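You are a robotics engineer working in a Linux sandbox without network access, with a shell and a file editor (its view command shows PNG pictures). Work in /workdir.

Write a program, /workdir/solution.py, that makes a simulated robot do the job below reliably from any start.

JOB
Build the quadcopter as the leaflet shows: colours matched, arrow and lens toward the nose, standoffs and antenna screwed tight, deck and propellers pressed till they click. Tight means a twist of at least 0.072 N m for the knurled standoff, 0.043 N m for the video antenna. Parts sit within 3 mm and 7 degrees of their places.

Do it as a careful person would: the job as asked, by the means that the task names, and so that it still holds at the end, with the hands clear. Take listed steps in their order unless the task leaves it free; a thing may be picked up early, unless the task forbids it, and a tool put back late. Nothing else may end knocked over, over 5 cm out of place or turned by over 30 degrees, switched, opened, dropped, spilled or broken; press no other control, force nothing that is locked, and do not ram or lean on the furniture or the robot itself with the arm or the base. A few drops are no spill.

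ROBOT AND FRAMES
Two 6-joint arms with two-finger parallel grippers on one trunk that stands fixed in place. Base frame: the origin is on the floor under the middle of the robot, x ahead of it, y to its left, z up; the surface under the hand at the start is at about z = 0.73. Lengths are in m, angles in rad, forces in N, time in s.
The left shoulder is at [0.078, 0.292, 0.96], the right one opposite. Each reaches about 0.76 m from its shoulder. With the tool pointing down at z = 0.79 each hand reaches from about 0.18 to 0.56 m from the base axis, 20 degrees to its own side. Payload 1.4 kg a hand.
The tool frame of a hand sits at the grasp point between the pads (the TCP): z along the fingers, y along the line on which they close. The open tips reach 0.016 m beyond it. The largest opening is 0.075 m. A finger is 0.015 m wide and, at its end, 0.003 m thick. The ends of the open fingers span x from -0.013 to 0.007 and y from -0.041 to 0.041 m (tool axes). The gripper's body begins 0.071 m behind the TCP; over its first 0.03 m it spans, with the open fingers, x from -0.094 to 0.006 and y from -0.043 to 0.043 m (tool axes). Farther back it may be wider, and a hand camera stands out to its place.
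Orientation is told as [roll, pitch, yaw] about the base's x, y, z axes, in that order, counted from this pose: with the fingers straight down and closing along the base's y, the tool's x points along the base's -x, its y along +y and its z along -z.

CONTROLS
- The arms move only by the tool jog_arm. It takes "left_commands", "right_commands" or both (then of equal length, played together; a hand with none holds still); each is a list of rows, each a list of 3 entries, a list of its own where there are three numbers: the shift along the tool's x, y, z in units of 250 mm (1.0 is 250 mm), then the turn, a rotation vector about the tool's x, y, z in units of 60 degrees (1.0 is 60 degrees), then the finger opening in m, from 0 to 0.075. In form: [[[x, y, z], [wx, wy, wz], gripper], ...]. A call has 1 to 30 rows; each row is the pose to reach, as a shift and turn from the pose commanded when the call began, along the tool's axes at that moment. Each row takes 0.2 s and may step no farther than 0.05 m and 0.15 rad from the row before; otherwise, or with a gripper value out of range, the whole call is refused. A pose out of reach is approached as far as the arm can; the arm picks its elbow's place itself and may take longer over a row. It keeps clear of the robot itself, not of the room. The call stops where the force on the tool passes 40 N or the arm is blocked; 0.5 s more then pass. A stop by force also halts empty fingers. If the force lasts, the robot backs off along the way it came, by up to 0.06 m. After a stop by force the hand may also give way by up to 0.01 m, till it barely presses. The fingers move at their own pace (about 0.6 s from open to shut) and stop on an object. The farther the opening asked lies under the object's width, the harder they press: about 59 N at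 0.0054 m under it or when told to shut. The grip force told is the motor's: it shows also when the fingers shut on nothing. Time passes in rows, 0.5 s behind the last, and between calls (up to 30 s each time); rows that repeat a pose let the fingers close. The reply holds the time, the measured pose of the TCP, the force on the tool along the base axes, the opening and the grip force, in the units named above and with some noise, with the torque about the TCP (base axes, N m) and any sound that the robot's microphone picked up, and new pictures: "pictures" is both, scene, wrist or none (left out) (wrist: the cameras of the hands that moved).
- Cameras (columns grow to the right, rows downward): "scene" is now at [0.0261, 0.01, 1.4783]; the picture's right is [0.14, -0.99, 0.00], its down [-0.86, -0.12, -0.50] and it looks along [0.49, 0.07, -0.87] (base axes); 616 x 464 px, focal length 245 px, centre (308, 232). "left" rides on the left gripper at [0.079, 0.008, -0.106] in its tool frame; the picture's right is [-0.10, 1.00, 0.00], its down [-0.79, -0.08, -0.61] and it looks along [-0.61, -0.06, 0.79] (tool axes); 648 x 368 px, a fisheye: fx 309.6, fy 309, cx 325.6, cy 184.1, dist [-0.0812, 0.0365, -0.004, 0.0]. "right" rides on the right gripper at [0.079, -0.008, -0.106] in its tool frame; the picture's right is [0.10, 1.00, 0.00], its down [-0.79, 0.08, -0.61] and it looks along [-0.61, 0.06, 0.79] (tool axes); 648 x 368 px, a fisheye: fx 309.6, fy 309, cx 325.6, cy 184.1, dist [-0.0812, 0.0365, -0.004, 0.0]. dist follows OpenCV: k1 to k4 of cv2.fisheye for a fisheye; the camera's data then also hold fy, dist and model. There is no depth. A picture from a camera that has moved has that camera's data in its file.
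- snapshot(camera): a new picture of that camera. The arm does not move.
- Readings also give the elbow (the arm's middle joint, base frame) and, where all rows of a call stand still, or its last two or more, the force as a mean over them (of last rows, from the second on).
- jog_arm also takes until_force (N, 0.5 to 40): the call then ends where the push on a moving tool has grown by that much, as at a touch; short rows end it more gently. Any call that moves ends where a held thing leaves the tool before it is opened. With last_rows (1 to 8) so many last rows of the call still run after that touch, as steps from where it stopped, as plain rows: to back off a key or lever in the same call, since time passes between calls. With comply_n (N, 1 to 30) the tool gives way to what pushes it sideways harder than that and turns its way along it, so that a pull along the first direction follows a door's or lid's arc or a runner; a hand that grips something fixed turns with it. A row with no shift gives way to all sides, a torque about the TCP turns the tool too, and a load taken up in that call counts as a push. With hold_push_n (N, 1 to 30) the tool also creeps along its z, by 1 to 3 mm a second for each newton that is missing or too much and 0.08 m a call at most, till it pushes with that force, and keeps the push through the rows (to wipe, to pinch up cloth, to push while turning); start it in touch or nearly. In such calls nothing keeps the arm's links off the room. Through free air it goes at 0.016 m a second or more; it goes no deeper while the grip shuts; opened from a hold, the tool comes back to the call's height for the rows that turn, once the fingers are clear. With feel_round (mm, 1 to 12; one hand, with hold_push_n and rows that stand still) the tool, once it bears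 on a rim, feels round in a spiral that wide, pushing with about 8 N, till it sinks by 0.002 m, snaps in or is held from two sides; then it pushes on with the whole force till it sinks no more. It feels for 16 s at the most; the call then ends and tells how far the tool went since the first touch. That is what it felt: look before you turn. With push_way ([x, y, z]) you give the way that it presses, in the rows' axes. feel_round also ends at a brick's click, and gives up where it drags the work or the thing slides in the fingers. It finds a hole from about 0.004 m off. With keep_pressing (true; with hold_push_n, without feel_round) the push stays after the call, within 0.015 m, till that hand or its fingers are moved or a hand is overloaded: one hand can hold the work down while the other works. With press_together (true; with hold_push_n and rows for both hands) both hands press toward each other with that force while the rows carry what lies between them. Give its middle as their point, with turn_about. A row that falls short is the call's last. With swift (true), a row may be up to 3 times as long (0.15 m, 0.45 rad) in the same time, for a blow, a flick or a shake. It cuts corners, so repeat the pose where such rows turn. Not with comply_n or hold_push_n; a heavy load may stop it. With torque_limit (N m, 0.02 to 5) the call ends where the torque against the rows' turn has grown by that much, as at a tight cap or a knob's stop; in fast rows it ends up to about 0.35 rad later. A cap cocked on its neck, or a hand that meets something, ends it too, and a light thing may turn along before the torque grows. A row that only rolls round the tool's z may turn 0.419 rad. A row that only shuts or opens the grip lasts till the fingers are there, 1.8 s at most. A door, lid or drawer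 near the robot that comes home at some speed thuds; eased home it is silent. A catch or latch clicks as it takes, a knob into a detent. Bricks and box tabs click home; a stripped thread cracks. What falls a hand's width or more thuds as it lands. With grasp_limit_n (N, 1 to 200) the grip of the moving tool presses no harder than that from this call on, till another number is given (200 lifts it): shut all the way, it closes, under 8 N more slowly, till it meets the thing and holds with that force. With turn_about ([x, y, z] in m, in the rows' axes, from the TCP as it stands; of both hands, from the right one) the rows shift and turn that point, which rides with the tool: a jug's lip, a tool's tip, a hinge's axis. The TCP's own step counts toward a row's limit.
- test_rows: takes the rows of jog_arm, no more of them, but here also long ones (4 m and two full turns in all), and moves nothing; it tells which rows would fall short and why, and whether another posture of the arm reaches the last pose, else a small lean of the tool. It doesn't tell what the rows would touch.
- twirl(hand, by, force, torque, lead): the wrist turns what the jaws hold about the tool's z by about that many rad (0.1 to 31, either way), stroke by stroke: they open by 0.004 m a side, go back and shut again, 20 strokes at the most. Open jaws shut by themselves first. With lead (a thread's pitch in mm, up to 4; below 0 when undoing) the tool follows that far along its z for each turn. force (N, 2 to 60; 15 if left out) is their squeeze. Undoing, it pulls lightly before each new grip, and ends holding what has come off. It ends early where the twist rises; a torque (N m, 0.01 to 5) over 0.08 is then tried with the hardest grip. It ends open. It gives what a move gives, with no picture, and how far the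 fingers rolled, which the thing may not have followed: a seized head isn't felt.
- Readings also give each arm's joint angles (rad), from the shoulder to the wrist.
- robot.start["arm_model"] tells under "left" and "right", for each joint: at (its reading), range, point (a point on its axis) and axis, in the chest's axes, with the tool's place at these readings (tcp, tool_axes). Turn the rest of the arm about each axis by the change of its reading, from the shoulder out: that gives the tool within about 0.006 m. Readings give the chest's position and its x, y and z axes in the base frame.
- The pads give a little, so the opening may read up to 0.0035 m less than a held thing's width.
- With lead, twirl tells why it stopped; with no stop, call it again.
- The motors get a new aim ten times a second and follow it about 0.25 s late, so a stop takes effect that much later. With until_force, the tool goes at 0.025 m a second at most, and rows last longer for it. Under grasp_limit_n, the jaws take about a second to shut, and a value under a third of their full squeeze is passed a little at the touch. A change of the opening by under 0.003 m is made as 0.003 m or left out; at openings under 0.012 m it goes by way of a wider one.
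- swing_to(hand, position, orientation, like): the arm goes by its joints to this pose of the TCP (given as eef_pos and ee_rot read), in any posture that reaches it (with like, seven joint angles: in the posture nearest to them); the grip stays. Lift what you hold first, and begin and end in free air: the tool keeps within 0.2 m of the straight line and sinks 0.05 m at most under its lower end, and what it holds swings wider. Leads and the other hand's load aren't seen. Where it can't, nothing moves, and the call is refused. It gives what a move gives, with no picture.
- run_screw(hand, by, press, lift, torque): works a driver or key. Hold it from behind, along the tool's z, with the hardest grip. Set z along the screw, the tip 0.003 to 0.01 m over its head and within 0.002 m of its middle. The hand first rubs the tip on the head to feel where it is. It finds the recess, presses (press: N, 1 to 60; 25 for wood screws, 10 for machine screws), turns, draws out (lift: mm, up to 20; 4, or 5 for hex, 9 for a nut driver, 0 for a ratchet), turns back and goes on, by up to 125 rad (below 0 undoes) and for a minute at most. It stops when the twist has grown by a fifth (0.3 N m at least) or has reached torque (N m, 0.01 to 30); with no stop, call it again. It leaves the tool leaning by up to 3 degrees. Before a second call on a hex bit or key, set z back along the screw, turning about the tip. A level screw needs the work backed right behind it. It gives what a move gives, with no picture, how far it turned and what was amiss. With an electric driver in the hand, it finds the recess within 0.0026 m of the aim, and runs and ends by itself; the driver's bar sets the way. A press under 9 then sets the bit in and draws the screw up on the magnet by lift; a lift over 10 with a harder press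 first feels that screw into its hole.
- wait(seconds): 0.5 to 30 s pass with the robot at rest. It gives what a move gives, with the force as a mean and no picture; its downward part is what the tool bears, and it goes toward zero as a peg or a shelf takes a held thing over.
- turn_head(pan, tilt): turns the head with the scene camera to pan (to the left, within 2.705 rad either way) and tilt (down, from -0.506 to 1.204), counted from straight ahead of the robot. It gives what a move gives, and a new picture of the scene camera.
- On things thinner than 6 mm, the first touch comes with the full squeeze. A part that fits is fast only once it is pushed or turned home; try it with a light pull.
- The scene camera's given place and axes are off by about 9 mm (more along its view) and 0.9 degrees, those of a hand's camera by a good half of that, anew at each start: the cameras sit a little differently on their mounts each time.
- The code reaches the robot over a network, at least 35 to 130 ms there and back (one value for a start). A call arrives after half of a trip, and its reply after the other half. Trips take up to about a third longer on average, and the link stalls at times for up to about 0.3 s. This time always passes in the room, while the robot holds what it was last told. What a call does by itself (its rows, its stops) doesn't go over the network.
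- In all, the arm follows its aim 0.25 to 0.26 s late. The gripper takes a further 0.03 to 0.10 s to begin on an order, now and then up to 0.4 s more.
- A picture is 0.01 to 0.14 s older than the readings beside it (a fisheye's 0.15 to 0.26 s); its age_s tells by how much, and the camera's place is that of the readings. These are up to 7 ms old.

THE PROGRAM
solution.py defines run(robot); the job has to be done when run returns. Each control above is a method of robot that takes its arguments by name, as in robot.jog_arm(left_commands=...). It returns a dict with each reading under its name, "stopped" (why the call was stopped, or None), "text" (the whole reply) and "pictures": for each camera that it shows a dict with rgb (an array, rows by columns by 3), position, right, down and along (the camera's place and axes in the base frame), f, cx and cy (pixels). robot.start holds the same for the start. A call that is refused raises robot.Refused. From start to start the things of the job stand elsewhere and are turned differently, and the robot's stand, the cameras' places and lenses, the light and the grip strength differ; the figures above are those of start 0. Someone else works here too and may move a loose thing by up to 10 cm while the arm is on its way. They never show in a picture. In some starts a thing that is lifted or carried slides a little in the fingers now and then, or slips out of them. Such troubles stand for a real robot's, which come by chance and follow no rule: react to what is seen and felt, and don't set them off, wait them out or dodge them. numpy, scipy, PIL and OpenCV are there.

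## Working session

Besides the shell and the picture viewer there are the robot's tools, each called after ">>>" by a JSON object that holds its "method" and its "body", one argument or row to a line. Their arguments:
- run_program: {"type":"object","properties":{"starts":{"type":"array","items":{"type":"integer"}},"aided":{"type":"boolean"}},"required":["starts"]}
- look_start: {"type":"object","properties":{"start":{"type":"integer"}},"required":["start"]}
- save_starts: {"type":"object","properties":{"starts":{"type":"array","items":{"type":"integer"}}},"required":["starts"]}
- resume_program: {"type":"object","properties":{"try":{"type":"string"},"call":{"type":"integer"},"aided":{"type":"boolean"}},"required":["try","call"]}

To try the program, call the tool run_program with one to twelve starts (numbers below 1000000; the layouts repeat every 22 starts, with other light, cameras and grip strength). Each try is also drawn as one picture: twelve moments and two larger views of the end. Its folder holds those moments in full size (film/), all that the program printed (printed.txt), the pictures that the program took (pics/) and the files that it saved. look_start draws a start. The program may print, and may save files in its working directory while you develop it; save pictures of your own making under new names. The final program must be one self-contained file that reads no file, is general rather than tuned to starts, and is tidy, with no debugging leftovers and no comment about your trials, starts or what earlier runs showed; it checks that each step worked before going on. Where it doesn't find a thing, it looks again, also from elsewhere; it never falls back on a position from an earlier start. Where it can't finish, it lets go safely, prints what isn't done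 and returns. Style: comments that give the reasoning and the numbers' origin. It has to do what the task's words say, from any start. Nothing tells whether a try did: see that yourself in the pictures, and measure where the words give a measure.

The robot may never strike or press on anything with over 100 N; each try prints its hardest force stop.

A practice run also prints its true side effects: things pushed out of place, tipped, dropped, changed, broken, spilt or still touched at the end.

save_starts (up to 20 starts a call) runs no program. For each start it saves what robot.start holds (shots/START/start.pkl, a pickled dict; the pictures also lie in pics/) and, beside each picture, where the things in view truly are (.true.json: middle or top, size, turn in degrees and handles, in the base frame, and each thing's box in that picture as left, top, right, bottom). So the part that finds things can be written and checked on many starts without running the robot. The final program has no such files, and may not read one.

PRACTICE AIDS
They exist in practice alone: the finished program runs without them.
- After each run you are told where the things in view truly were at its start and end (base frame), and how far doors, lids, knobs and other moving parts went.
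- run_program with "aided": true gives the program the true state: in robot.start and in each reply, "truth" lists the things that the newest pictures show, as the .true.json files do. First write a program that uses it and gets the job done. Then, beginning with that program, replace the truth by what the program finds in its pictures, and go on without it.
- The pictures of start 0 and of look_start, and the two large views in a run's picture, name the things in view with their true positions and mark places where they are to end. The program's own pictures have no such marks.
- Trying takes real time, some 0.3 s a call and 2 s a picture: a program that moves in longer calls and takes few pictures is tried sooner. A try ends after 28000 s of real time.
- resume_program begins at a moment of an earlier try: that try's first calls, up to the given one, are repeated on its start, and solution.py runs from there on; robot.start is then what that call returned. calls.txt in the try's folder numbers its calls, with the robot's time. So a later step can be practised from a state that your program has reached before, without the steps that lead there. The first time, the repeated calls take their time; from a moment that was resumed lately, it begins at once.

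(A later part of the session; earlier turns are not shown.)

```bash
cd /workdir && cat src/h_ground.py src/i_grips.py src/k_plan.py
```

```text
# ---------------------------------------------------------------------------
# Room for the hands. The table is a map of heights, so a hand that clears it at
# the bottom of its way also clears it all the way straight down and up.
# ---------------------------------------------------------------------------

def hand_skin():
    """Points on the hand with the side of their finger (or 0) and their distance from the tips, sparser with that."""
    body = [box(-94, 7, -44, 44, -101, -61, ""), rod(-44, 0, 30, -140, -101, ""), box(0, 70, -12, 12, -123, -107, ""),
            turned(box(-16, 16, -25, 25, -16, 16, ""), rot_y(-38 * DEG), (84, 0, -113))]
    random, found = np.random.default_rng(0), []
    for side, solids in ((1, finger_solids(1)), (-1, finger_solids(-1)), (0, body)):
        shape = Shape([(points, "finger") for points, _ in solids])
        faces = np.vstack([points[ConvexHull(points).simplices] for points, _ in solids]) * MM
        points = np.vstack([shape.corners, shape.points, *(random.dirichlet(np.ones(3), 60) @ faces)])
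        while len(points):
            away = norm(points[0] - (0, 0, 0.016))
            found.append((*points[0], side, away))
            points = points[np.linalg.norm(points - points[0], axis=1) > 0.0017 + 0.11 * away]
    return np.array(found)


SKIN = hand_skin()
CLEARANCES = np.array([0.8, 1.6, 2.6, 4, 6, 9, 13, 18, 24]) * MM
CRAMPED = np.array([np.inf, 7, 3.5, 1.6, 0.7, 0.25, 0])  # the cost of passing only so many of these clearances


def disc(radius):
    x = np.arange(-int(radius), int(radius) + 1)
    return (np.hypot(x, x[:, None]) <= radius).astype(np.uint8)


class Ground:
    """Heights over the table in tenths of a mm, on cells of 1 mm."""

    def __init__(self, pieces, low, high):
        self.low = np.array(low, float)
        self.top = np.zeros(np.rint((high - self.low) / MM).astype(int), np.uint16)
        self.wide = None
        for shape, T in pieces:
            corners = apply(T, shape.corners)[:, :2]
            a, b = self.cells(corners.min(axis=0)), np.add(self.cells(corners.max(axis=0)), 1)
            x, y = np.meshgrid(*[self.low[k] + np.arange(a[k], b[k]) * MM for k in (0, 1)], indexing="ij")
            self.fill((slice(a[0], b[0]), slice(a[1], b[1])), heights(shape, T, x, y)[0])

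    def cells(self, points):
        return tuple(np.clip(((points[..., k] - float(self.low[k])) * 1000 + 0.5).astype(np.int32), 0, self.top.shape[k] - 1) for k in (0, 1))

    def fill(self, where, z):
        self.top[where] = np.maximum(self.top[where], (z - TABLE) * 1e4)

    def wall_in(self, table):
        """A wall may stand at the table's right edge, and other furniture a little beyond its left one."""
        half = SHAPES["table"].high[1]
        self.fill(np.s_[:, :self.cells(table - half + 0.003)[1]], 2.0)
        self.fill(np.s_[:, self.cells(table + half + 0.13)[1]:], TABLE + 0.15)

    def widen(self):
        """The map widened by each clearance, and raised by a part of it."""
        layers, top, done = [], self.top, 0
        for r in CLEARANCES / MM:
            top = cv2.dilate(self.top, disc(r + 0.3)) if r < 5 else cv2.dilate(top, disc(r - done))
            layers.append(top + (top > 0) * np.uint16(4 * r))
            done = r
        self.wide = np.array(layers).ravel()
        self.widest = cv2.dilate(self.top, np.ones((2 * int(BALLS[0] / MM) + 13,) * 2, np.uint8))

    def passes(self, points, away):
        """How many clearances each set of points passes. Points far from the fingertips, whose place is
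        less sure, begin at a wider one."""
        if self.wide is None:
            self.widen()
        i, j = self.cells(points)
        index = i * self.top.shape[1] + j + (np.digitize(away, (0.022, 0.045, 0.075)) * self.top.size).astype(np.int32)
        z = (points[..., 2] - TABLE) * 1e4
        passed, left = np.zeros(len(points), int), np.arange(len(points))
        for k in range(len(CRAMPED) - 1, 0, -1):
            clear = (self.wide.take(index[left] + (k - 1) * self.top.size) <= z[left]).all(axis=1)
            passed[left[clear]], left = k, left[~clear]
        return passed

    def cramp(self, poses, gaps):
        """The cost of the hand's lack of room at each pose."""
        cost = np.zeros(len(poses))
        for k in range(0, len(poses), 500):
            T, gap = poses[k:k + 500].astype(np.float32), np.broadcast_to(gaps, len(poses))[k:k + 500]
            points = np.c_[SKIN[:, :3], np.ones(len(SKIN)), SKIN[:, 3]].astype(np.float32) @ np.concatenate(
                [T[:, :3].transpose(0, 2, 1), (T[:, :3, 1] * gap[:, None] / 2)[:, None].astype(np.float32)], axis=1)
            points[..., 2] -= 0.03 * np.maximum(SKIN[:, 4] - 0.01, 0)
            lowest = points[..., 2].min(axis=1) - TABLE
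            cost[k:k + 500] = np.inf
            above = np.flatnonzero(lowest > 0)
            cost[k + above] = CRAMPED[self.passes(points[above], SKIN[:, 4])] + 0.8 * np.exp(-lowest[above] / 0.0015)
        return cost

    def bars(self, balls):
        """Whether the links and motors of each arm come too near."""
        if self.wide is None:
            self.widen()
        return (self.widest[self.cells(balls[..., 4:12, :])] > (balls[..., 4:12, 2] - BALLS[0] - TABLE) * 1e4).any(axis=-1)

    def room(self):
        """From each cell to the nearest that isn't bare."""
        return cv2.distanceTransform((self.top == 0).astype(np.uint8), cv2.DIST_L2, 3) * MM


def strain(hand, q, spare=0.04):
    """The cost of postures near the joints' ends, infinite where they leave less than spare or the arm meets itself.
    The elbow is kept from straightening and folding, and the fourth joint from where it sticks."""
    low, high = JOINT_LOW.copy(), JOINT_HIGH + 0 * q
    low[2], high[..., 2], high[..., 3] = 0.42, 2.54, np.clip(1.34 + 0.3 * (q[..., 2] - 0.8), 1.34, 1.46)
    margin = np.minimum(q - low, high - q) - spare
    balls = hand.arm.balls(q)
    apart = distances(balls[..., :8, :], balls[..., 12:14, :]).min(axis=(-1, -2)) - 0.085 - spare / 4
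    cost = 1.5 * (np.maximum(1 - margin / 0.25, 0) ** 2).sum(axis=-1) + 1.5 * np.maximum(1 - apart / 0.04, 0) ** 2
    return np.where((margin.min(axis=-1) < 0) | (apart < 0), np.inf, cost)


def between_arms(balls, others):
    """The room between two arms."""
    return (distances(balls[..., 7:, :], others[..., 4:, :]) - BALLS[7:, None] - BALLS[4:]).min(axis=(-1, -2))


# ---------------------------------------------------------------------------
# The ways to hold each thing, and the ways it can lie.
# ---------------------------------------------------------------------------

def across_y(width, x0, x1, z0, z1):
    """Two faces for the pads: the pose of a rectangle midway between them, its size, and their distance (mm)."""
    return [(pose(None, np.array([(x0 + x1) / 2, 0, (z0 + z1) / 2]) * MM), (x1 - x0, z1 - z0), width)]


def spun(pinches, turn, x=0):
    return [(pose(rot_z(turn), (x * MM, 0, 0)) @ T, size, width) for T, size, width in pinches]


def across_x(*numbers):
    return spun(across_y(*numbers), np.pi / 2)


def all_round(width, z0, z1, x=0):
    return [pinch for k in range(8) for pinch in spun(across_y(width, -1.5, 1.5, z0, z1), k * np.pi / 8, x)]


def square(width, z0, z1):
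    return across_y(width, -width / 2, width / 2, z0, z1) + across_x(width, -width / 2, width / 2, z0, z1)


PINCHES = {
    "frame": across_x(64, -34, 34, BED - 3, BED) + across_x(29, 47, 73, BED, BED + 9) + across_x(33, -65, -43, BED, BED + 8),
    "clamp plate": square(58, 0, 3),
    "standoff": all_round(12, 0, 30) + [(pose(rot_x(np.pi / 2), (0, 0, 18 * MM)), (7, 7), 36)],
    "power board": square(36, 0, 8.8),
    "flight controller": square(36, 0, 11.5),
    "receiver": across_y(16, -13, 13, 0, 19) + across_x(26, -8, 8, 0, 19),
    "nose camera": across_x(22, -11, 11, 0, 22.4),
    "antenna": all_round(16, 50, 66),
    "deck": across_x(37.6, -34, 34, 3, 12.6) + across_y(68, -18, 18, 3, 12.6),
    "battery": across_x(30, -28, 28, 1.6, 25.7) + across_y(60, -13, 13, 1.6, 25.7),
}
for _colour in ("red", "blue"):
    PINCHES[_colour + " arm"] = across_y(15.9, 42, 71, BED, BED + 5.2) + all_round(27.4, 24, 37, MOTOR)
    PINCHES[_colour + " propeller"] = all_round(13.1, 0, 12)
PAD_MIDDLE = np.array([-0.0015, 0, 0.010])  # of the circle that fits into the end of a pad
SPARE = 0.0035  # between an open finger and the thing


def centre_of_mass(shape):
    return np.average(shape.middles, axis=0, weights=[ConvexHull(points).volume for points, _ in shape.solids])


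@lru_cache(None)
def grips(kind):
    """The tool's poses in the thing's axes, the widths, and the costs. A grip is the better the more
    of the pads it uses, against turning too, and the nearer it is to the middle of the weight."""
    x, z = (v.ravel() for v in np.meshgrid(np.arange(-25, 6, 1.0), np.arange(-8.5, 16, 1.0)))
    pad = np.c_[x, 0 * x, z][x > -7.4 - 0.736 * (16 - z)] * MM - PAD_MIDDLE
    leans = np.array([rot_y(k * 7.5 * DEG) @ DOWN @ flip for k in range(48) for flip in (np.eye(3), rot_z(np.pi))])
    weight, found, known = centre_of_mass(SHAPES[kind]), [], {}
    for T, size, width in PINCHES[kind]:
        if size not in known:
            half = np.array(size) / 2
            u = np.linspace(-1, 1, 2 * int(min(half[0] / 4, 3)) + 3) * (half[0] - 2) if half[0] > 4 else (-4.6, -3.3, 0, 3.3, 4.6)
            v = np.linspace(-half[1] + min(6.3, half[1] * 4), half[1] + 4.8, 5 + int(half[1] / 2))
            spots = np.array([(a, 0, b) for a in u for b in v]) * MM
            on = (pad @ leans.transpose(0, 2, 1))[:, None] + spots[:, None]
            inside = (np.abs(on[..., ::2]) < half * MM).all(axis=-1)
            area = inside.sum(axis=-1)
            # On a narrow face the pad needn't reach beyond the middle.
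            i, j = np.nonzero((area >= 12) & ((half[0] > 4) | (np.outer(leans[:, 0, 2], spots[:, 0]) < -0.3 * np.abs(spots[:, 0]) + 1e-9)))
            on, inside, area = on[i, j], inside[i, j, :, None], area[i, j]
            middle = (on * inside).sum(axis=1) / area[:, None]
            lever_arm = np.sqrt((((on - middle[:, None]) * inside) ** 2).sum(axis=(1, 2)) / area)
            known[size] = pose(leans[i], spots[j] - leans[i] @ PAD_MIDDLE), middle, 25 / area + 0.003 / lever_arm
        poses, middle, cost = known[size]
        off = np.linalg.norm(apply(T, middle) - weight, axis=1)
        found.append((T @ poses, np.full(len(cost), width * MM), cost + off / 0.04 + (size[0] < 8 and width > 20) * 3))
    return [np.concatenate(column) for column in zip(*found)]


@lru_cache(None)
def rests(kind):
    """The turns in which the thing lies stably, the most upright first: on those faces of its hull that its weight is over."""
    shape = SHAPES[kind]
    hull, weight = ConvexHull(shape.corners), centre_of_mass(shape)
    normals, offsets = hull.equations[:, :3], hull.equations[:, 3]
    feet = weight - normals * (normals @ weight + offsets)[:, None]
    stable = (feet @ normals.T + offsets).max(axis=1) < 1e-6
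    areas = np.linalg.norm(np.cross(*np.diff(shape.corners[hull.simplices], axis=1).transpose(1, 0, 2)), axis=1)
    areas = (normals @ normals.T > 0.9995) @ areas
    downs = []
    for i in np.argsort(-areas):
        if stable[i] and areas[i] > areas.max() / 8 and all((spins(kind) @ normals[i] @ down).max() < np.cos(20 * DEG) for down in downs):
            downs.append(normals[i])
    return [swing(down, -UP) if down[2] < 0.999 else rot_x(np.pi) for down in sorted(downs, key=lambda down: down[2])]


# ---------------------------------------------------------------------------
# Plans: which hand and grip, where to set a thing down in between, where to build.
# ---------------------------------------------------------------------------

HOVER = 0.045  # a hand looks from this far above where it is to go
RELEASE = 0.0016  # between a finger and the thing that it lets go


def leaning(poses):
    """The cost of a hand's lean, and of one finger standing lower than the other."""
    lean, roll = np.arccos(np.clip(-poses[..., 2, 2], -1, 1)), np.arcsin(np.minimum(np.abs(poses[..., 2, 1]), 1))
    cost = (np.maximum(lean - 10 * DEG, 0) / (30 * DEG)) ** 2 + (roll / (16 * DEG)) ** 2
    return np.where((lean < 64 * DEG) & (roll < 40 * DEG), cost, np.inf)


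def best_few(costs, count):
    i = np.argsort(costs)[:count]
    return i[np.isfinite(costs[i])]


def footprint():
    """Points all over the frame with its arms on, and where the fingers will hold these."""
    arms = [(r, w) for r in range(45, 141, 12) for w in (-8, 8)] + [(MOTOR, 15), (MOTOR, -15), (58, 18), (58, -18)]
    body = [(x, y) for x in (-18, 0, 18) for y in range(-88, 80, 11)] + [(x, y) for x in (-36, 36) for y in (-24, -8, 8, 24)]
    flat = np.vstack([body] + [np.array(arms) @ rot_z(a)[:2, :2].T for a in DIAGONALS])
    return np.c_[flat, np.zeros(len(flat))] * MM


FOOTPRINT = footprint()


def rooms(world, sites, things):
    """How far the quadcopter, built at each site, stays from each of the things."""
    cells = None
    for thing in things:
        ground = Ground(thing.pieces(), (0.1, -0.35), (0.7, 0.35))
        if cells is None:
            cells = ground.cells(FOOTPRINT @ sites[:, :3, :3].transpose(0, 2, 1) + sites[:, None, :3, 3])
        yield ground.room()[cells].min(axis=1) if ground.top.any() else np.ones(len(sites))


def choose_sites(world):
    """Poses for the frame and their costs: clear of what is fixed, with few things to be put aside, with the
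    screws where the right hand can turn them upright (0.47 m from its shoulder) and the motors in the left's reach."""
    x, y, yaw = (v.ravel() for v in np.meshgrid(np.arange(0.29, 0.455, 0.01), np.arange(-0.15, 0.125, 0.01), np.arange(36) * 10 * DEG))
    sites = np.concatenate([world.frame.pose[None], pose(rot_z(yaw), np.c_[x, y, TABLE + 0 * x])])
    cost = np.r_[0, np.full(len(x), 1.0)]
    screws, motors = CORNERS + [(0, -79)], [(MOTOR * np.cos(a), MOTOR * np.sin(a)) for a in DIAGONALS]
    for hand, points, far, scale in ((world.hands[1], screws, 0.41, 0.025), (world.hands[0], motors, 0.5, 0.05)):
        at = (sites[:, :2, :2] @ np.transpose(points) * MM).transpose(0, 2, 1) + sites[:, None, :2, 3]
        reach = np.linalg.norm(at - hand.arm.base[:2], axis=2)
        cost += ((np.maximum(reach - far, 0) / scale) ** 2).max(axis=1) + ((np.maximum(0.3 - reach, 0) / 0.04) ** 2).max(axis=1)
    cost += (np.maximum(world.table[0] - SHAPES["table"].high[0] + 0.04 - at[..., 0].min(axis=1), 0) / 0.01) ** 2
    keep = np.r_[0, np.flatnonzero(cost < 16)]
    sites, cost, things = sites[keep], cost[keep], world.known(world.frame)
    for thing, room in zip(things, rooms(world, sites, things)):
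        if thing.kind in FIXED + ("antenna",):
            cost += np.where(room < 0.006, np.inf, 3 * np.maximum(1 - room / (0.08 if thing is world.leaflet else 0.03), 0) ** 2)
        else:
            cost += np.clip((0.03 - room) / 0.018, 0, 1) ** 2 * 1.5
    chosen = [0]
    for i in best_few(cost, 3000):
        if len(chosen) < 12 and all(abs(wrap(yaw_of(sites[i]) - yaw_of(sites[k]))) > 15 * DEG for k in chosen[1:]):
            chosen.append(i)
    return sites[chosen], cost[chosen]


class Plan:
    def __init__(self, cost=np.inf, hand=None, grip=None, width=None, goal=None, number=None):
        """goal: where this grip takes the thing; number: which of the targets that is, or None for a stop on the way."""
        self.cost, self.hand, self.grip, self.width, self.goal, self.number = cost, hand, grip, width, goal, number


class Planner:
    """Weighs all the grips on one thing."""

    def __init__(self, world, thing, shunned=()):
        """shunned: (hand, tool pose) that have failed."""
        self.world, self.thing, self.shunned = world, thing, shunned
        self.grips, self.widths, self.costs = grips(thing.kind)
        self.ground = world.ground(thing)
        own = self.costs + self.alone(thing.pose)
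        self.starts = {hand: self.reach(hand, thing.pose[None], own, SPARE)[0] for hand in world.hands}

    def alone(self, T):
        """The costs that the thing's own shape and its tilt give the grips."""
        tools, middle = T @ self.grips, apply(T, self.thing.shape.middle)[:2]
        cost = leaning(tools)
        i = np.flatnonzero(np.isfinite(cost))
        cost[i] += 0.3 * Ground([(self.thing.shape, T)], middle - 0.15, middle + 0.15).cramp(tools[i], self.widths[i] + 2 * SPARE)
        return cost

    def posture(self, hand, tools):
        q, other = hand.joints_for(tools), self.world.other(hand).arm
        cost = strain(hand, q)
        i = np.flatnonzero(np.isfinite(cost))
        balls = hand.arm.balls(q[i])
        cost[i] = np.maximum(cost[i], strain(hand, hand.joints_for(raised(tools[i], HOVER))))
        cost[i[self.ground.bars(balls) | (between_arms(balls, other.balls(other.parked)) < 0.01)]] = np.inf
        for failed, T in self.shunned:
            if failed is hand:
                near = (np.linalg.norm(tools[:, :3, 3] - T[:3, 3], axis=1) < 0.04) * (tools[:, :3, :3] * T[:3, :3]).sum(axis=(1, 2))
                cost += 4 * np.exp((near - 3) / 0.15)
        return cost

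    def reach(self, hand, poses, costs, spare, within=np.inf):
        """The costs, with those of taking each grip on the thing at each of the poses. The best postures have their
        room checked first, and no more once they can't come within so much of the best."""
        i = np.flatnonzero(np.isfinite(costs))
        tools = (poses[:, None] @ self.grips[i]).reshape(-1, 4, 4)
        rough = np.tile(costs[i], len(poses)) + self.posture(hand, tools)
        order, full = best_few(rough, 15000), np.full(len(rough), np.inf)
        for k in range(0, len(order), 500):
            j = order[k:k + 500]
            if full.min() + within < rough[j[0]]:
                break
            full[j] = rough[j] + self.ground.cramp(tools[j], self.widths[i[j % len(i)]] + 2 * spare)
        result = np.full((len(poses), len(costs)), np.inf)
        result[:, i] = full.reshape(len(poses), len(i))
        return result

    def best(self, costs, goals, numbers):
        """The cheapest plan, from each hand's costs by goal and grip."""
        hand = min(costs, key=lambda hand: costs[hand].min())
        k, g = np.unravel_index(costs[hand].argmin(), costs[hand].shape)
        return Plan(costs[hand][k, g], hand, self.grips[g], self.widths[g], goals[k], numbers[k])

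    def spots(self):
        """Free places on the table, away from where the quadcopter is built."""
        ground, room = self.ground, self.thing.shape.radius
        free = ground.room()[::10, ::10]
        at = np.dstack(np.meshgrid(*[ground.low[k] + np.arange(free.shape[k]) * 0.01 for k in (0, 1)], indexing="ij"))
        free = np.minimum(free, (SHAPES["table"].high[:2] - np.abs(at - self.world.table[:2])).min(axis=2) - 0.01)
        if self.world.site is not None:
            site = apply(self.world.site, FOOTPRINT)[:, :2]
            free = np.minimum(free, distances(at, site).min(axis=2) - 0.01)
        reach = np.array([np.abs(np.linalg.norm(at - hand.arm.base[:2], axis=2) - 0.37) for hand in self.world.hands])
        cost = np.where(free > room + 0.008, np.maximum(room + 0.05 - free, 0) / 0.02 + (reach.min(axis=0) / 0.1) ** 2
                        + reach.max(axis=0) / 0.15 + np.linalg.norm(at - self.thing.middle[:2], axis=2), np.inf)
        spots = []
        while len(spots) < 7 and np.isfinite(cost.min()):
            spots.append(at.reshape(-1, 2)[cost.argmin()])
            cost[np.linalg.norm(at - spots[-1], axis=2) < 0.07] = np.inf
        return spots

    def by_way_of(self, R, ends):
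        """The best plan to set the thing down so turned. ends: each hand's costs of the grips at the targets."""
        rest = resting(self.thing.shape, R)
        stops = np.array([pose(rot_z(k * np.pi / 6), (*spot, TABLE)) @ rest for spot in self.spots() for k in range(12)])
        if not len(stops):
            return Plan()
        own = self.alone(stops[0])

        def there(costs, spare):
            few = {hand: np.where(np.isin(np.arange(len(own)), best_few(costs[hand] + own, 800)[::8]), costs[hand] + own, np.inf) for hand in costs}
            return {hand: self.reach(hand, stops, few[hand], spare) for hand in costs}

        # Where no grip leads on to a target, a stop that is more upright and nearer is still a step ahead.
        onward = np.full(len(stops), 25 + 10 * np.arccos(np.clip(R[2, 2], -1, 1))) if ends else np.zeros(len(stops))
        for costs in there(ends, SPARE).values():
            onward = np.minimum(onward, costs.min(axis=1))
        return self.best({hand: costs + onward[:, None] + 3 for hand, costs in there(self.starts, RELEASE).items()}, stops, [None] * len(stops))

    def aside(self):
        """A plan to put the thing out of the way as it lies."""
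        return self.by_way_of(max(rests(self.thing.kind), key=lambda R: (spins(self.thing.kind) @ R[2] @ self.thing.pose[2, :3]).max()), {})

    def onto(self, targets, extra=0, upright=False):
        """A plan to take the thing to one of the targets, or a step toward it. upright: with the tool along its axis."""
        own = self.alone(targets[0])
        if upright:
            own[self.grips[:, 2, 2] > -0.9999] = np.inf
        extra, numbers = np.reshape(extra, (-1, 1)), range(len(targets))
        plan = self.best({hand: self.reach(hand, targets, start + own, RELEASE, 0) + extra for hand, start in self.starts.items()}, targets, numbers)
        if plan.cost > 12:
            ends = {hand: (self.reach(hand, targets, self.costs + own, RELEASE, 1) + extra).min(axis=0) for hand in self.starts}
            for R in rests(self.thing.kind):
                if R[2, 2] > min(self.thing.pose[2, 2], 0.9) - 0.3 and plan.cost > 12 + 20 * (R[2, 2] < 0.9):
                    plan = min(plan, self.by_way_of(R, ends), key=lambda plan: plan.cost)
        return plan
```

```bash
cd /workdir && cat src/l_drive.py src/m_handle.py src/n_build.py
```

```text
# ---------------------------------------------------------------------------
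# Moving and looking.
# ---------------------------------------------------------------------------

# The survey's views for either hand: the camera's x and its y to the hand's own side (m), the hand's
# turn to that side and its lean forward (degrees). They keep the hands within 0.39 m of the middle,
# as a wall may stand at the table's edge.
SURVEY = [(0.28, 0.14, 0, 3), (0.15, 0.14, 0, 0), (0.15, 0.32, 0, 0), (0.28, 0.32, 0, 3), (0.44, 0.33, -80, 0),
          (0.38, 0.24, 0, 12), (0.44, 0.17, 80, 0), (0.29, 0.18, 70, 0)]
SURVEY_HEIGHT = 1.06


def straight(A, B, pace):
    """Poses from just after A to B."""
    step = step_between(A, B)
    n = int(max(norm(step[:3]) / pace, norm(step[3:]) / (4 * pace))) + 1
    return np.array([moved(A, step * (k + 1) / n) for k in range(n)])


class Trouble(Exception):
    """A step didn't go as planned; the caller looks again and tries anew."""


class Driver:
    def __init__(self, robot):
        self.robot = robot
        self.world = World([Arm(name, robot.start) for name in ("left", "right")])
        self.hands = self.world.hands

    def note(self, reply):
        for hand in self.hands:
            hand.arm.read(reply)
        self.present()
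        return reply

    def present(self):
        """Sets the belief's hands where they are now, after work on older pictures."""
        for hand in self.hands:
            hand.stand(hand.arm.q, hand.arm.gap)

    def play(self, aims, hold=0, **options):
        """Sends each hand through its aims. The reply tells whether that was cut short."""
        aims = {hand.arm: hand.arm.fill(some) for hand, some in aims.items()}
        n = max(map(len, aims.values())) + hold
        for k in range(0, n, 30):
            part = {arm: (rows + rows[-1:] * n)[k:min(k + 30, n)] for arm, rows in aims.items()}
            commands = {arm.name + "_commands": arm.rows(rows, arm.opening) for arm, rows in part.items()}
            reply = self.note(self.robot.jog_arm(**commands, **options))
            reply["short"] = bool(reply["stopped"]) or "out of reach" in reply["text"]
            for arm, rows in part.items():
                arm.aim = arm.q.copy() if reply["short"] else rows[-1]
                arm.astray |= reply["short"]
            if reply["short"]:
                break
        return reply

    def move(self, paths, hold=1, free=True, **options):
        """Takes each hand along its path of joint angles; free: through free air."""
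        trails = {hand: np.array([hand.arm.q, *path]) for hand, path in paths.items()}
        reply = self.play({hand: hand.arm.aims_along(path) for hand, path in paths.items()}, hold, **options)
        if reply["short"] and free:
            raise Trouble(reply["stopped"] or "a pose was out of reach")
        if max(norm(trail[-1] - trail[-5:][0]) for trail in trails.values()) > 0.15:
            self.settle()
        for hand, trail in trails.items():
            if free:
                hand.arm.learn(trail[-1] - trail[-3:][0])
        return reply

    def settle(self):
        """The arms creep on for up to a second after a long move."""
        for _ in range(4):
            before = [hand.arm.q for hand in self.hands]
            self.note(self.robot.wait(seconds=0.5))
            if max(np.abs(hand.arm.q - q).max() for hand, q in zip(self.hands, before)) < 0.003:
                return

    def glide(self, hand, T, pace=0.015, **options):
        """Straight to T, at so many metres a row."""
        path = hand.joints_for(straight(hand.pose, T, pace))
        if not np.isfinite(strain(hand, path[-1], -0.1)):
            raise Trouble("a pose is out of reach")
        return self.move({hand: path}, **options)

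    def route(self, hand, goal):
        """Joint angles up, across and down to the goal: as low and direct as the things in the way allow."""
        held, other = hand.held, self.world.other(hand)
        ground, others = self.world.ground(held), other.arm.balls(other.q)
        points = SKIN[:, :3] + np.outer(SKIN[:, 3], (0, max(hand.gap, hand.arm.opening) / 2, 0))
        if held:
            points = np.vstack([points, apply(held.local, held.shape.points[held.shape.rank < 200 / len(held.shape.rank)])])
        haven, low, routes = hand.arm.base + (0.28, 0.1 * hand.arm.side, 0), min(hand.pose[2, 3], goal[2, 3]), []
        for rise in (0, 0.03, 0.06, 0.1, 0.15):
            for pull in (0, 0.07, 0.18):
                legs = []
                for T in (hand.pose, goal):
                    up = raised(T, max(low + rise - T[2, 3], 0))
                    inward = (haven - up[:3, 3]) * (1, 1, 0)
                    pulled = shifted(up, unit(inward) * min(pull, norm(inward)))
                    legs.append(hand.joints_for(np.concatenate([T[None], straight(T, up, 0.03), straight(up, pulled, 0.04)])))
                a, b = legs[0][-1], legs[1][-1]
                across = hand.pose_at(np.linspace(a, b, int(max(np.abs(b - a).max() / 0.13, norm(b[:3] - a[:3]) / 0.11)) + 2))
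                across = hand.joints_for(raised(across, np.maximum(low + rise - across[:, 2, 3], 0)))
                path = np.vstack([legs[0][1:], across, legs[1][::-1]])
                poses, balls = hand.pose_at(path), hand.arm.balls(path)
                skin = points @ poses[:, :3, :3].transpose(0, 2, 1) + poses[:, None, :3, 3] - 0.012 * UP
                trouble = (np.minimum(CRAMPED[ground.passes(skin, np.ones(len(points)))], 30) + 30 * ground.bars(balls)
                           + 60 * np.isinf(strain(hand, path, -0.02)) + 60 * (between_arms(balls, others) < 0))
                routes.append((trouble.sum() + 0.1 * len(path) + 10 * rise, path))
        return min(routes, key=lambda route: route[0])[1]

    def travel(self, hand, goal):
        self.move({hand: self.route(hand, goal)})

    def park(self, hand):
        if norm(hand.q - hand.arm.parked) > 0.1:
            self.travel(hand, hand.pose_at(hand.arm.parked))

    def set_fingers(self, hand, opening):
        hand.arm.opening = min(opening, WIDEST)
        return self.play({hand: [hand.arm.aim]})

    def shoot(self, hand):
        picture = Picture(hand, self.robot.snapshot(camera=hand.name)["pictures"][hand.name])
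        picture.beside = self.world.other(hand).pieces()
        return picture

    def look(self, hand):
        self.present()
        picture = self.shoot(hand).develop()
        self.world.observe_fingers(picture)
        return picture

    def survey(self, views):
        pictures = []
        for x, y, turn, lean in views:
            paths = {}
            for hand in self.hands:
                side = -hand.arm.side
                R = rot_z(side * turn * DEG) @ rot_y(-lean * DEG) @ DOWN
                paths[hand] = [hand.arm.inverse(pose(R, (x, side * y, SURVEY_HEIGHT) - R @ hand.camera.local[:3, 3]))]
            self.move(paths)
            pictures += [self.shoot(hand) for hand in self.hands]
        return pictures


# ---------------------------------------------------------------------------
# Picking things up and setting them down.
# ---------------------------------------------------------------------------

NUDGED = spread(4, 0, 0, 3)  # how far a touch may push a thing on the table


class Handler(Driver):
    def sight(self, thing, picture):
        """Whether the thing is on the table about where it is believed to be."""
        world = self.world
        if world.observe(thing, picture, NUDGED).quality <= GOOD and world.observe(thing, picture, 12 * NUDGED).quality <= GOOD:
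            return False
        if thing.kind == "standoff":
            world.tell_apart(thing, spread(2, 0.3, 0.5, 4), [picture])
        return True

    def check_hold(self, hand, picture):
        """Makes sure that the thing is still in the fingers, and finds out whether it has slid."""
        thing, R = hand.held, twice(hand.pose[:3, :3])
        slid = R @ np.diag(np.array([2.5 * MM, 0.2 * MM, 2.5 * MM, 0.5 * DEG, 5 * DEG, 0.5 * DEG]) ** 2) @ R.T
        if hand.gap < hand.width - 0.006 or self.world.observe(thing, picture, slid).quality <= GOOD:
            raise Trouble("the " + thing.kind + " isn't in the fingers as it was")

    def pick(self, thing, weigh):
        """Picks the thing up as weigh(planner) plans it, and returns that plan."""
        for _ in range(4):
            plan, planned = weigh(Planner(self.world, thing)), thing.pose
            if not np.isfinite(plan.cost):
                raise Trouble("no grip fits the " + thing.kind)
            hand = plan.hand
            self.park(self.world.other(hand))
            hand.arm.opening = min(plan.width + 2 * SPARE, WIDEST)
            self.travel(hand, raised(thing.pose @ plan.grip, HOVER))
            picture = self.look(hand)
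            if not self.sight(thing, picture):
                thing.found = False
                raise Trouble("the " + thing.kind + " isn't where it was")
            change = step_between(planned @ plan.grip, thing.pose @ plan.grip)
            if norm(change[:3]) < 0.005 and norm(change[3:]) < 8 * DEG:
                break
        T = thing.pose @ plan.grip
        # What is too flat to be held above the table is held with the fingertips on it.
        flat = apply(T, SKIN[:, :3])[:, 2].min() < TABLE + 0.0013
        self.glide(hand, raised(T, 0.008))
        self.glide(hand, raised(T, -0.0015 * flat), 0.005, free=not flat)
        self.set_fingers(hand, 0)
        if not plan.width - 0.006 < hand.gap < plan.width + 0.003:
            self.set_fingers(hand, plan.width + 2 * SPARE)
            self.glide(hand, raised(hand.pose, HOVER))
            raise Trouble("the fingers missed the " + thing.kind)
        # The pads have centred the thing and squared it.
        thing.attach(hand)
        planned = inv(plan.grip)
        contact = apply(plan.grip, PAD_MIDDLE)
        at = apply(thing.local, contact) * (1, 0, 1)
        R = swing(thing.local[:3, :3] @ planned[1, :3], np.array([0, 1.0, 0])) @ thing.local[:3, :3]
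        thing.local = pose(R, at - R @ contact)
        thing.loosen(spread(0.8, 0.3, 1, 1.5))
        hand.held, hand.width = thing, plan.width
        self.glide(hand, raised(hand.pose, HOVER), 0.012)
        return plan

    def let_go(self, hand, onto=None):
        """Opens the fingers a little and lifts them off."""
        thing, hand.held = hand.held, None
        thing.attach(onto)
        self.set_fingers(hand, hand.width + 2 * RELEASE + 0.001)
        self.glide(hand, raised(hand.pose, HOVER), 0.012)

    def set_down(self, hand, goal):
        thing = hand.held
        self.travel(hand, raised(goal, HOVER) @ inv(thing.local))
        self.check_hold(hand, self.look(hand))
        self.glide(hand, raised(goal, 0.006) @ inv(thing.local))
        self.glide(hand, raised(goal, -0.001) @ inv(thing.local), 0.004, free=False)
        self.let_go(hand)
        thing.loosen(spread(1, 1.5, 2, 2))
        self.world.lay(thing)
        if not self.sight(thing, self.look(hand)):
            thing.found = False
            raise Trouble("the " + thing.kind + " didn't stay where it was put")

    def put_aside(self, thing):
        plan = self.pick(thing, Planner.aside)
        self.set_down(plan.hand, plan.goal)

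    def fetch(self, thing, targets, extra=0, upright=False):
        """Takes the thing in a grip that suits one of the targets, setting it down on the way as needed."""
        for _ in range(5):
            plan = self.pick(thing, lambda planner: planner.onto(targets(), extra, upright))
            if plan.number is not None:
                return plan
            self.set_down(plan.hand, plan.goal)
        raise Trouble("no grip takes the " + thing.kind + " to its place")


# ---------------------------------------------------------------------------
# Building, in the leaflet's order.
# ---------------------------------------------------------------------------

STEPS = (["red arm"] * 2 + ["blue arm"] * 2 + ["clamp plate"] + ["standoff"] * 4
         + ["power board", "flight controller", "receiver", "nose camera", "antenna", "deck", "battery"]
         + ["red propeller"] * 2 + ["blue propeller"] * 2)
SCREWED = ("standoff", "antenna")
PRESSED = ("deck", "red propeller", "blue propeller")


class Builder(Handler):
    def set_up(self):
        world = self.world
        world.take_stock(self.survey(SURVEY))
        self.present()

    def make_room(self):
        world = self.world
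        loose = [thing for thing in world.known(world.frame) if thing.kind not in FIXED and not thing.built]
        for thing, room in zip(loose, list(rooms(world, world.site[None], loose))):
            if room[0] < 0.011:
                self.put_aside(thing)

    def place_frame(self):
        world = self.world
        sites, costs = choose_sites(world)
        plan = Planner(world, world.frame).onto(sites[1:], costs[1:])
        world.site = sites[0] if costs[0] <= costs.min() + 1 else sites[1 + (np.argmin(costs[1:]) if plan.number is None else plan.number)]
        self.make_room()
        if norm(step_between(world.frame.pose, world.site)) > 0.01:
            self.set_down(self.fetch(world.frame, lambda: world.site[None]).hand, world.site)
        world.site = world.frame.pose

    def seats(self, kind):
        """The free places for that kind: what bears each, and the pose on that."""
        bearer, places, _ = SEATS[kind]
        taken = [thing.middle for thing in self.world.all(kind) if thing.built]
        return [(body, place @ pose(R)) for body in self.world.all(bearer) for place in places for R in spins(kind)
                if all(norm(apply(body.pose @ place, SHAPES[kind].middle) - at) > 0.02 for at in taken)]

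    def inspect(self, hand, bearer):
        picture = self.look(hand)
        if hand.held:
            self.check_hold(hand, picture)
        if not self.sight(self.world.frame, picture):
            raise Trouble("the frame isn't where it was")
        if bearer is not self.world.frame:
            self.world.observe(bearer, picture)
        return picture

    def aim_at(self, hand, T, tolerance=0.0005):
        """Moves till the held thing is at T; the arm rarely lands closer than 0.6 mm at once."""
        for _ in range(5):
            miss = step_between(hand.held.pose, T)
            if norm(miss[:2]) < tolerance and abs(miss[2]) < 0.0012 and norm(miss[3:]) < 0.8 * DEG:
                return
            self.glide(hand, T @ inv(hand.held.local), 0.008)

    def insert(self, hand, bearer, place, sink=None):
        thing, lead = hand.held, SEATS[hand.held.kind][2] * MM
        sink = lead if sink is None else sink

        def over(height):
            return raised(bearer.pose @ place, height)

        self.travel(hand, over(lead + 0.025) @ inv(thing.local))
        self.inspect(hand, bearer)
        for _ in range(4):
            self.glide(hand, over(lead + 0.003) @ inv(thing.local), 0.008)
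            self.inspect(hand, bearer)
            self.aim_at(hand, over(lead + 0.002))
            self.glide(hand, over(lead - min(sink, 0.004)) @ inv(thing.local), 0.002, free=False)
            self.inspect(hand, bearer)
            self.glide(hand, over(lead - sink - 0.002) @ inv(thing.local), 0.004, free=False)
            self.inspect(hand, bearer)
            if thing.pose[2, 3] - over(lead - sink)[2, 3] < 0.002:
                return True
        return False

    def install(self, kind):
        world, seats = self.world, self.seats(kind)
        thing = min((thing for thing in world.all(kind) if thing.found and not thing.built), key=lambda thing: norm(thing.middle - world.frame.middle))
        plan = self.fetch(thing, lambda: np.array([body.pose @ place for body, place in seats]), 0, kind in SCREWED)
        hand, (bearer, place) = plan.hand, seats[plan.number]
        self.finish(hand, thing, bearer, place)

    def finish(self, hand, thing, bearer, place):
        self.insert(hand, bearer, place)
        self.let_go(hand, bearer)
        thing.built = True
        thing.put(bearer, bearer.pose @ place, spread(0.5, 0.5, 0.7, 1.5))
        self.world.observe(thing, self.inspect(hand, bearer))
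```

```bash
cd /workdir && cat mock.py boot.py dev.py rec.py rd.py t2.py py
```

```text
# kinematic mock: perfect knowledge, no pictures; checks planning on surveyed layouts
exec(open('boot.py').read())
class Fake:
    class Refused(Exception): pass
    def __init__(s):
        s.start=pickle.load(open('shots/0/start.pkl','rb'));s.arms={n:Arm(n,s.start) for n in('left','right')};s.t=0;s.calls=0;s.pics=0
        for a in s.arms.values(): a.gap=.075
    def reply(s):
        r={'stopped':None,'text':'','pictures':{},'clock':s.t}
        for n,a in s.arms.items():
            r.update({n+'_joint angles':np.insert(a.q,2,0),n+'_eef_pos':a.forward(a.q)[:3,3],n+'_finger_gap':a.gap,n+'_finger_force':0,n+'_ft_force':[0,0,0],n+'_wrist_torque':[0,0,0]})
        return r
    def wait(s,seconds): s.t+=seconds;s.calls+=1;return s.reply()
    def jog_arm(s,**kw):
        s.calls+=1
        for n,a in s.arms.items():
            rows=kw.get(n+'_commands')
            if not rows: continue
            T0=a.forward(a.aim);last=T0
            for p,w,g in rows:
                T=T0@pose(rot_of(np.array(w)*60*DEG),np.array(p)*.25);d=step_between(last,T);assert norm(d[:3])<.05 and norm(d[3:])<.15;last=T
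                a.aim=a.inverse(T);a.q=np.clip(a.q,a.aim-TRAIL,a.aim+TRAIL)
                assert (a.q>JOINT_LOW).all() and (a.q<JOINT_HIGH).all(),a.q
                s.check(n,a)
            a.gap=g if g>0 else s.width-.001;s.t+=.2*len(rows)+.5
        return s.reply()
    def check(s,n,a):
        h=s.B.hands[n=='right'];T=h.pose_at(a.q);key=(h.held,tuple(np.round(t.pose[:2,3],3).tobytes() for t in s.B.world.known(h.held)))
        if getattr(s,'key',None)!=key: s.key=key;s.ground=s.B.world.ground(h.held)
        P=apply(T,SKIN[:,:3]+np.outer(SKIN[:,3],(0,max(a.gap,h.arm.opening,.005)/2+.001,0)));c=s.ground.cells(P);d=(s.ground.top[c[:,0],c[:,1]]*1e-4+TABLE-P[:,2])
        if d.max()>.004: s.hits.append((round(d.max()*1000),P[d.argmax()].round(2).tolist()))
class Mock(Builder):
    def look(s,hand): s.robot.pics+=1;s.present()
    def sight(s,*a): return True
    def check_hold(s,*a): pass
    def pick(s,thing,weigh):
        def w(p):
            plan=weigh(p);s.robot.width=plan.width
            if plan.hand: s.log.append('%s%.0f/%.0f%s'%(plan.hand.name[0],np.degrees(np.arccos(-(thing.pose@plan.grip)[2,2])),plan.cost,'' if plan.number is not None else '>'))
            return plan
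        return super().pick(thing,w)
if __name__=='__main__':
  World.observe=lambda *a:None
  for st in map(int,sys.argv[1:]):
    R=Fake();B=R.B=Mock(R);set_state(B.world,pickle.load(open(f'v/w{st}.pkl','rb')));B.present();W=B.world;t0=time.time();out=[]
    for k,T,lean in truth(st):
        t=next((t for t in W.all(k) if not t.found),None)
        if t and len(W.all(k))==1: t.put(None,T,STILL);t.found=True
    for step in ['frame']+STEPS:
        B.log=[];R.hits=[]
        try:
            if step=='frame': B.place_frame();B.log.append('site %s %.0f'%(W.site[:2,3],yaw_of(W.site)/DEG))
            elif any(t.found and not t.built for t in W.all(step)): B.install(step)
        except Trouble as e:
            B.log.append('TROUBLE '+str(e))
            for h in B.hands:
                if h.held: B.let_go(h)
        out.append(step.split()[-1][:5]+':'+' '.join(B.log)+(' HIT%s'%(max(R.hits),) if R.hits else ''))
    print(st,'cpu',round(time.time()-t0),'robot',round(R.t),R.calls,R.pics,' | '.join(out),flush=True)
exec(open('dev.py').read())
S9=[44,45,46,47,48,49,57,58,59,60,61,62]
def load(s,run='009',n=16):
    C=calls(f'{run}_start{s}');W=World([Arm(n,C[0][2]) for n in('left','right')]);pics=[]
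    for name,kw,r,*_ in C[1:]:
        if name=='snapshot':
            h=W.hands[kw['camera']=='right'];p=Picture(h,r['pictures'][h.name]);p.beside=W.hands[kw['camera']!='right'].pieces();pics.append(p)
            if len(pics)==n: break
        else:
            for h in W.hands: h.arm.read(r);h.stand(h.arm.q,h.arm.gap)
    return W,pics
KEEP=('local','errors','found','quality','built','white','q','gap')
def state(W):
    B=W.belief.bodies
    return W.belief.P.copy(),[{**{k:v for k,v in vars(b).items() if k in KEEP},'_p':B.index(b.parent) if getattr(b,'parent',None) is not None else None} for b in B],W.table,W.site
def set_state(W,st):
    B=W.belief.bodies;W.belief.P=st[0].astype(float);W.table,W.site=st[2:4]
    for b,v in zip(B,st[1]):
        v=dict(v);p=v.pop('_p');vars(b).update(v)
        if hasattr(b,'parent'): b.parent=None if p is None else B[p]
    for h in W.hands: h.correct(0)
def reload(s,pics=True):
    if pics: W,pics=load(s)
    else:
        r=pickle.load(open('shots/0/start.pkl','rb'));W=World([Arm(n,r) for n in('left','right')]);pics=[]
    set_state(W,pickle.load(open(f'v/w{s}.pkl','rb')))
    for p in pics: p.recall();p.develop()
    return W,pics
def rays_at(lens,uv):
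    flat=(uv-lens.centre)/lens.f;a=np.linspace(0,1.5,200);off=np.interp(np.linalg.norm(flat,axis=-1),lens.bent(a),a)[...,None]
    return np.concatenate([unit(flat)*np.sin(off),np.cos(off)],axis=-1)
def pixels(p,pieces,others):
    m=p.covered(pieces);v,u=np.nonzero(cv2.dilate(m,np.ones((5,5),np.uint8)));r=rays_at(p.lens,np.c_[u,v].astype(float))@p.camera[:3,:3].T
    d,pa,n=cast(pieces,p.eye,r);d2=cast(others,p.eye,r)[0];pa=np.where(d<d2,pa,0)
    lab=np.zeros(m.shape,np.uint8);lab[v,u]=pa;k=np.ones((3,3),np.uint8)
    ok=(cv2.erode(lab,k)==cv2.dilate(lab,k))[v,u]&(pa>0)&p.lens.shows(np.c_[u,v])
    return np.c_[pa,n[:,2],p.level[v,u],p.hue[v,u]][ok]
def compare(W,s,least=.66):
    T=truth(s);out=[]
    for t in W.things:
        c=[x for x in T if x[0]==t.kind]
        if not t.found: out.append(t.kind+' MISSING');continue
        txt='%s %.2f'%(t.kind[:3]+t.kind.split()[-1][:1],t.quality)
        if c:
            x=min(c,key=lambda x:norm(apply(x[1],t.shape.middle)-t.middle));d=norm(apply(x[1],t.shape.middle)-t.middle)/MM;n=SYMMETRY.get(t.kind,1)
            a=wrap((yaw_of(t.pose)-yaw_of(x[1]))*n)/n/DEG
            if d>18 or abs(a)>6: txt+=' OFF %.0f/%.0f'%(d,a)
        if t.quality<least or 'OFF' in txt: out.append(txt)
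    return ', '.join(out)
def show(W,t,p,size=220,**kw):
    p.recall();e=Outline(p,t.pieces(),p.hand.pieces()+[x for o in W.known(t) for x in o.pieces()]);return overlay(p,e.uv if len(e) else p.project(t.middle[None]),size=size,**kw)
import glob,json,time,pickle,sys
SRC=sorted(glob.glob('/workdir/src/*.py'))
for _f in SRC: exec(compile(open(_f).read(),_f,'exec'))
from rd import calls
np.set_printoptions(precision=2,suppress=True,linewidth=190)
SC=np.repeat([MM,DEG],3)
NAMES={'quadcopter frame':'frame','red motor arm':'red arm','blue motor arm':'blue arm','arm clamp plate':'clamp plate','green power board':'power board','radio receiver':'receiver','small flight battery':'battery','knurled standoff':'standoff'}
def truth(s):
    seen={}
    for c in ('scene','left','right'):
        for t in json.load(open(f'shots/{s%22}/pics/000_{c}.true.json'))['things']: seen[(t['name'],tuple(t['centre']))]=t
    out=[]
    for t in seen.values():
        k=NAMES.get(t['name'],t['name']);R=rot_z(t['yaw']*DEG)
        if k.endswith(' arm'): R=R@rot_y(-t['tilt']*DEG)
        if k=='standoff': R=None
        if R is not None: out.append((k,pose(R,t['centre'])@pose(None,-SHAPES[k].middle),t['tilt'] not in(0,8)))
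    return out
def mont(ims,cols,name='v/a.png',size=None):
    if size: ims=[cv2.resize(np.ascontiguousarray(i),(size,size),interpolation=cv2.INTER_AREA) for i in ims]
    ims=list(ims)
    while len(ims)%cols: ims.append(np.zeros_like(ims[0]))
    cv2.imwrite(name,np.vstack([np.hstack(ims[k:k+cols]) for k in range(0,len(ims),cols)]))
def overlay(pic,uv,text='',sc=4,size=260,half=None):
    c=((uv.min(0)+uv.max(0))/2).astype(int);h=min(290,half or int((uv.max(0)-uv.min(0)).max()/2+10))
    im=np.pad(pic.rgb[:,:,::-1],((300,300),(300,300),(0,0)))[c[1]-h+300:c[1]+h+300,c[0]-h+300:c[0]+h+300];sc=size*2/(2*h)
    im=cv2.resize((255*(im/255.)**.7).astype(np.uint8),(size*2,size*2),interpolation=cv2.INTER_CUBIC)
    for p in (uv-c+h+.5)*sc-.5: cv2.circle(im,(int(round(p[0]*16)),int(round(p[1]*16))),26,(0,255,0),-1,cv2.LINE_AA,4)
    im=np.ascontiguousarray(cv2.resize(im,(size,size),interpolation=cv2.INTER_AREA)[::-1,::-1]);cv2.putText(im,text,(3,14),0,.45,(0,255,255),1);return im


import pickle, time
class Recorder:
    def __init__(s, robot):
        s.robot=robot; s.start=robot.start; s.Refused=robot.Refused; s.n=0
        s.f=open('calls.pkl','wb'); s.put('start',{},robot.start)
    def put(s,name,kw,r):
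        if isinstance(r,dict):
            r=dict(r); r['pictures']={c:{**p,'rgb':cv2.imencode('.png',p['rgb'])[1]} for c,p in r.get('pictures',{}).items()}
        pickle.dump((name,kw,r,time.time(),time.process_time()),s.f); s.f.flush()
    def __getattr__(s,name):
        def call(**kw):
            s.n+=1
            try: r=getattr(s.robot,name)(**kw)
            except s.Refused as e: s.put(name,kw,str(e)); raise
            s.put(name,kw,r); return r
        return call
import pickle,cv2
def calls(run,pics=True):
    out=[];f=open(f'runs/{run}/calls.pkl','rb')
    while True:
        try: c=pickle.load(f)
        except (EOFError,pickle.UnpicklingError): return out
        if pics and isinstance(c[2],dict):
            for p in c[2]['pictures'].values(): p['rgb']=cv2.imdecode(p['rgb'],1)
        out.append(c)
exec(open('boot.py').read())
for s in map(int,sys.argv[1:]):
    W,pics=load(s);t=time.time();W.take_stock(pics);print(s,round(time.time()-t),compare(W,s),flush=True)
    pickle.dump(state(W),open(f'v/w{s}.pkl','wb'))
#!/bin/bash
export MALLOC_TRIM_THRESHOLD_=2000000000 MALLOC_MMAP_THRESHOLD_=1000000000 MALLOC_TOP_PAD_=100000000 OMP_NUM_THREADS=1 OPENBLAS_NUM_THREADS=1
exec python3 "$@"
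```

```bash
cd /workdir && ls v | head -100 && ls runs && ls runs/009_start58 && cat ex4.py && ls shots/14 shots/14/pics
```

```text
a.png
arm.pkl
b.png
battery.pkl
cam.pkl
cam0.pkl
cam1.pkl
deck.pkl
fc.pkl
fing.pkl
frame.pkl
frame2.pkl
green.pkl
left.png
o1.txt
o2.txt
obs.pkl
plate.pkl
prof
prop.pkl
px0.pkl
px1.pkl
right.png
rx.pkl
sc0.png
sc12.png
sc16.png
sc4.png
sc8.png
w0.pkl
w44.pkl
w45.pkl
w46.pkl
w47.pkl
w48.pkl
w49.pkl
w5.pkl
w57.pkl
w58.pkl
w59.pkl
w60.pkl
w61.pkl
w62.pkl
002_start1
003_start0
004_start7
005_start12
005_start34
005_start56
006_start7
007_start0
007_start1
007_start10
007_start11
007_start2
007_start3
007_start4
007_start5
007_start6
007_start7
007_start8
007_start9
008_start1
008_start11
008_start5
009_start44
009_start45
009_start46
009_start47
009_start48
009_start49
009_start57
009_start58
009_start59
009_start60
009_start61
009_start62
calls.pkl
calls.txt
film
film.png
pics
printed.txt
solution.py
def run(robot):
    D=Driver(Recorder(robot));D.survey(SURVEY)
shots/14:
pics
start.pkl

shots/14/pics:
000_left.json
000_left.png
000_left.true.json
000_right.json
000_right.png
000_right.true.json
000_scene.json
000_scene.png
000_scene.true.json
```

View /workdir/start0/pics/000_scene.png

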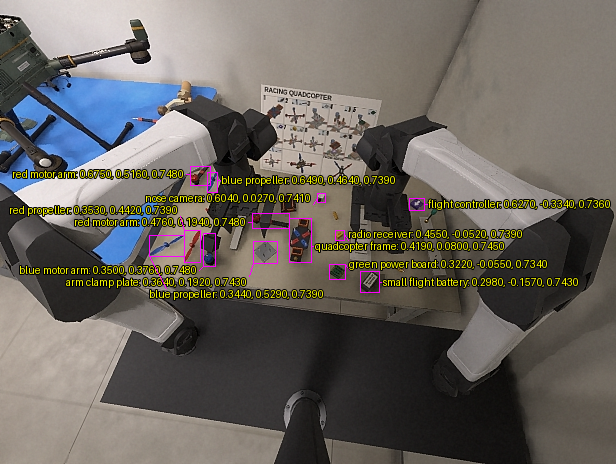

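```bash
cd /workdir && sed -i 's/s.ground.top\[c\[:,0\],c\[:,1\]\]/s.ground.top[c]/' mock.py && (timeout 550 ./py mock.py 58 > v/o1.txt 2>&1 & timeout 550 ./py mock.py 57 > v/o2.txt 2>&1; wait; cat v/o1.txt v/o2.txt)
```

```text
58 cpu 76 robot 744 441 144 frame:l8/6> r0/5> l0/6> l15/2 site [ 0.31 -0.02] -90 | arm:r15/3 | arm:l19/7 | arm:l22/4 | arm:l7/3 | plate:l0/3 | stand:r45/14> l0/2 | stand:r38/12> l0/2 | stand:r45/13> l0/2 | stand:l90/inf TROUBLE no grip fits the standoff | board:r8/5 | contr:r30/10> r15/3 | recei:r7/2 | camer:r0/7> r0/2 | anten:r19/8> r0/3 | deck:r29/3 | batte:r0/2 | prope:l8/3 | prope:l30/5 | prope:l30/5 | prope:l7/3
57 cpu 66 robot 581 355 114 frame:l0/5> r0/5> l3/6> l0/5> l0/2 site [ 0.32 -0.02] -70 | arm:r30/4 | arm:l7/3 | arm:l15/3 | arm:l0/3 | plate:l0/3 | stand:l90/inf TROUBLE no grip fits the standoff | stand:l90/inf TROUBLE no grip fits the standoff | stand:l90/inf TROUBLE no grip fits the standoff | stand:l90/inf TROUBLE no grip fits the standoff | board:r0/3 | contr:r0/3 | recei:l8/2 | camer:l7/2 | anten:r20/8> l0/3 | deck:l30/3 | batte:r30/3 | prope:l7/3 | prope:l15/4 | prope:l45/6 | prope:l15/4
```

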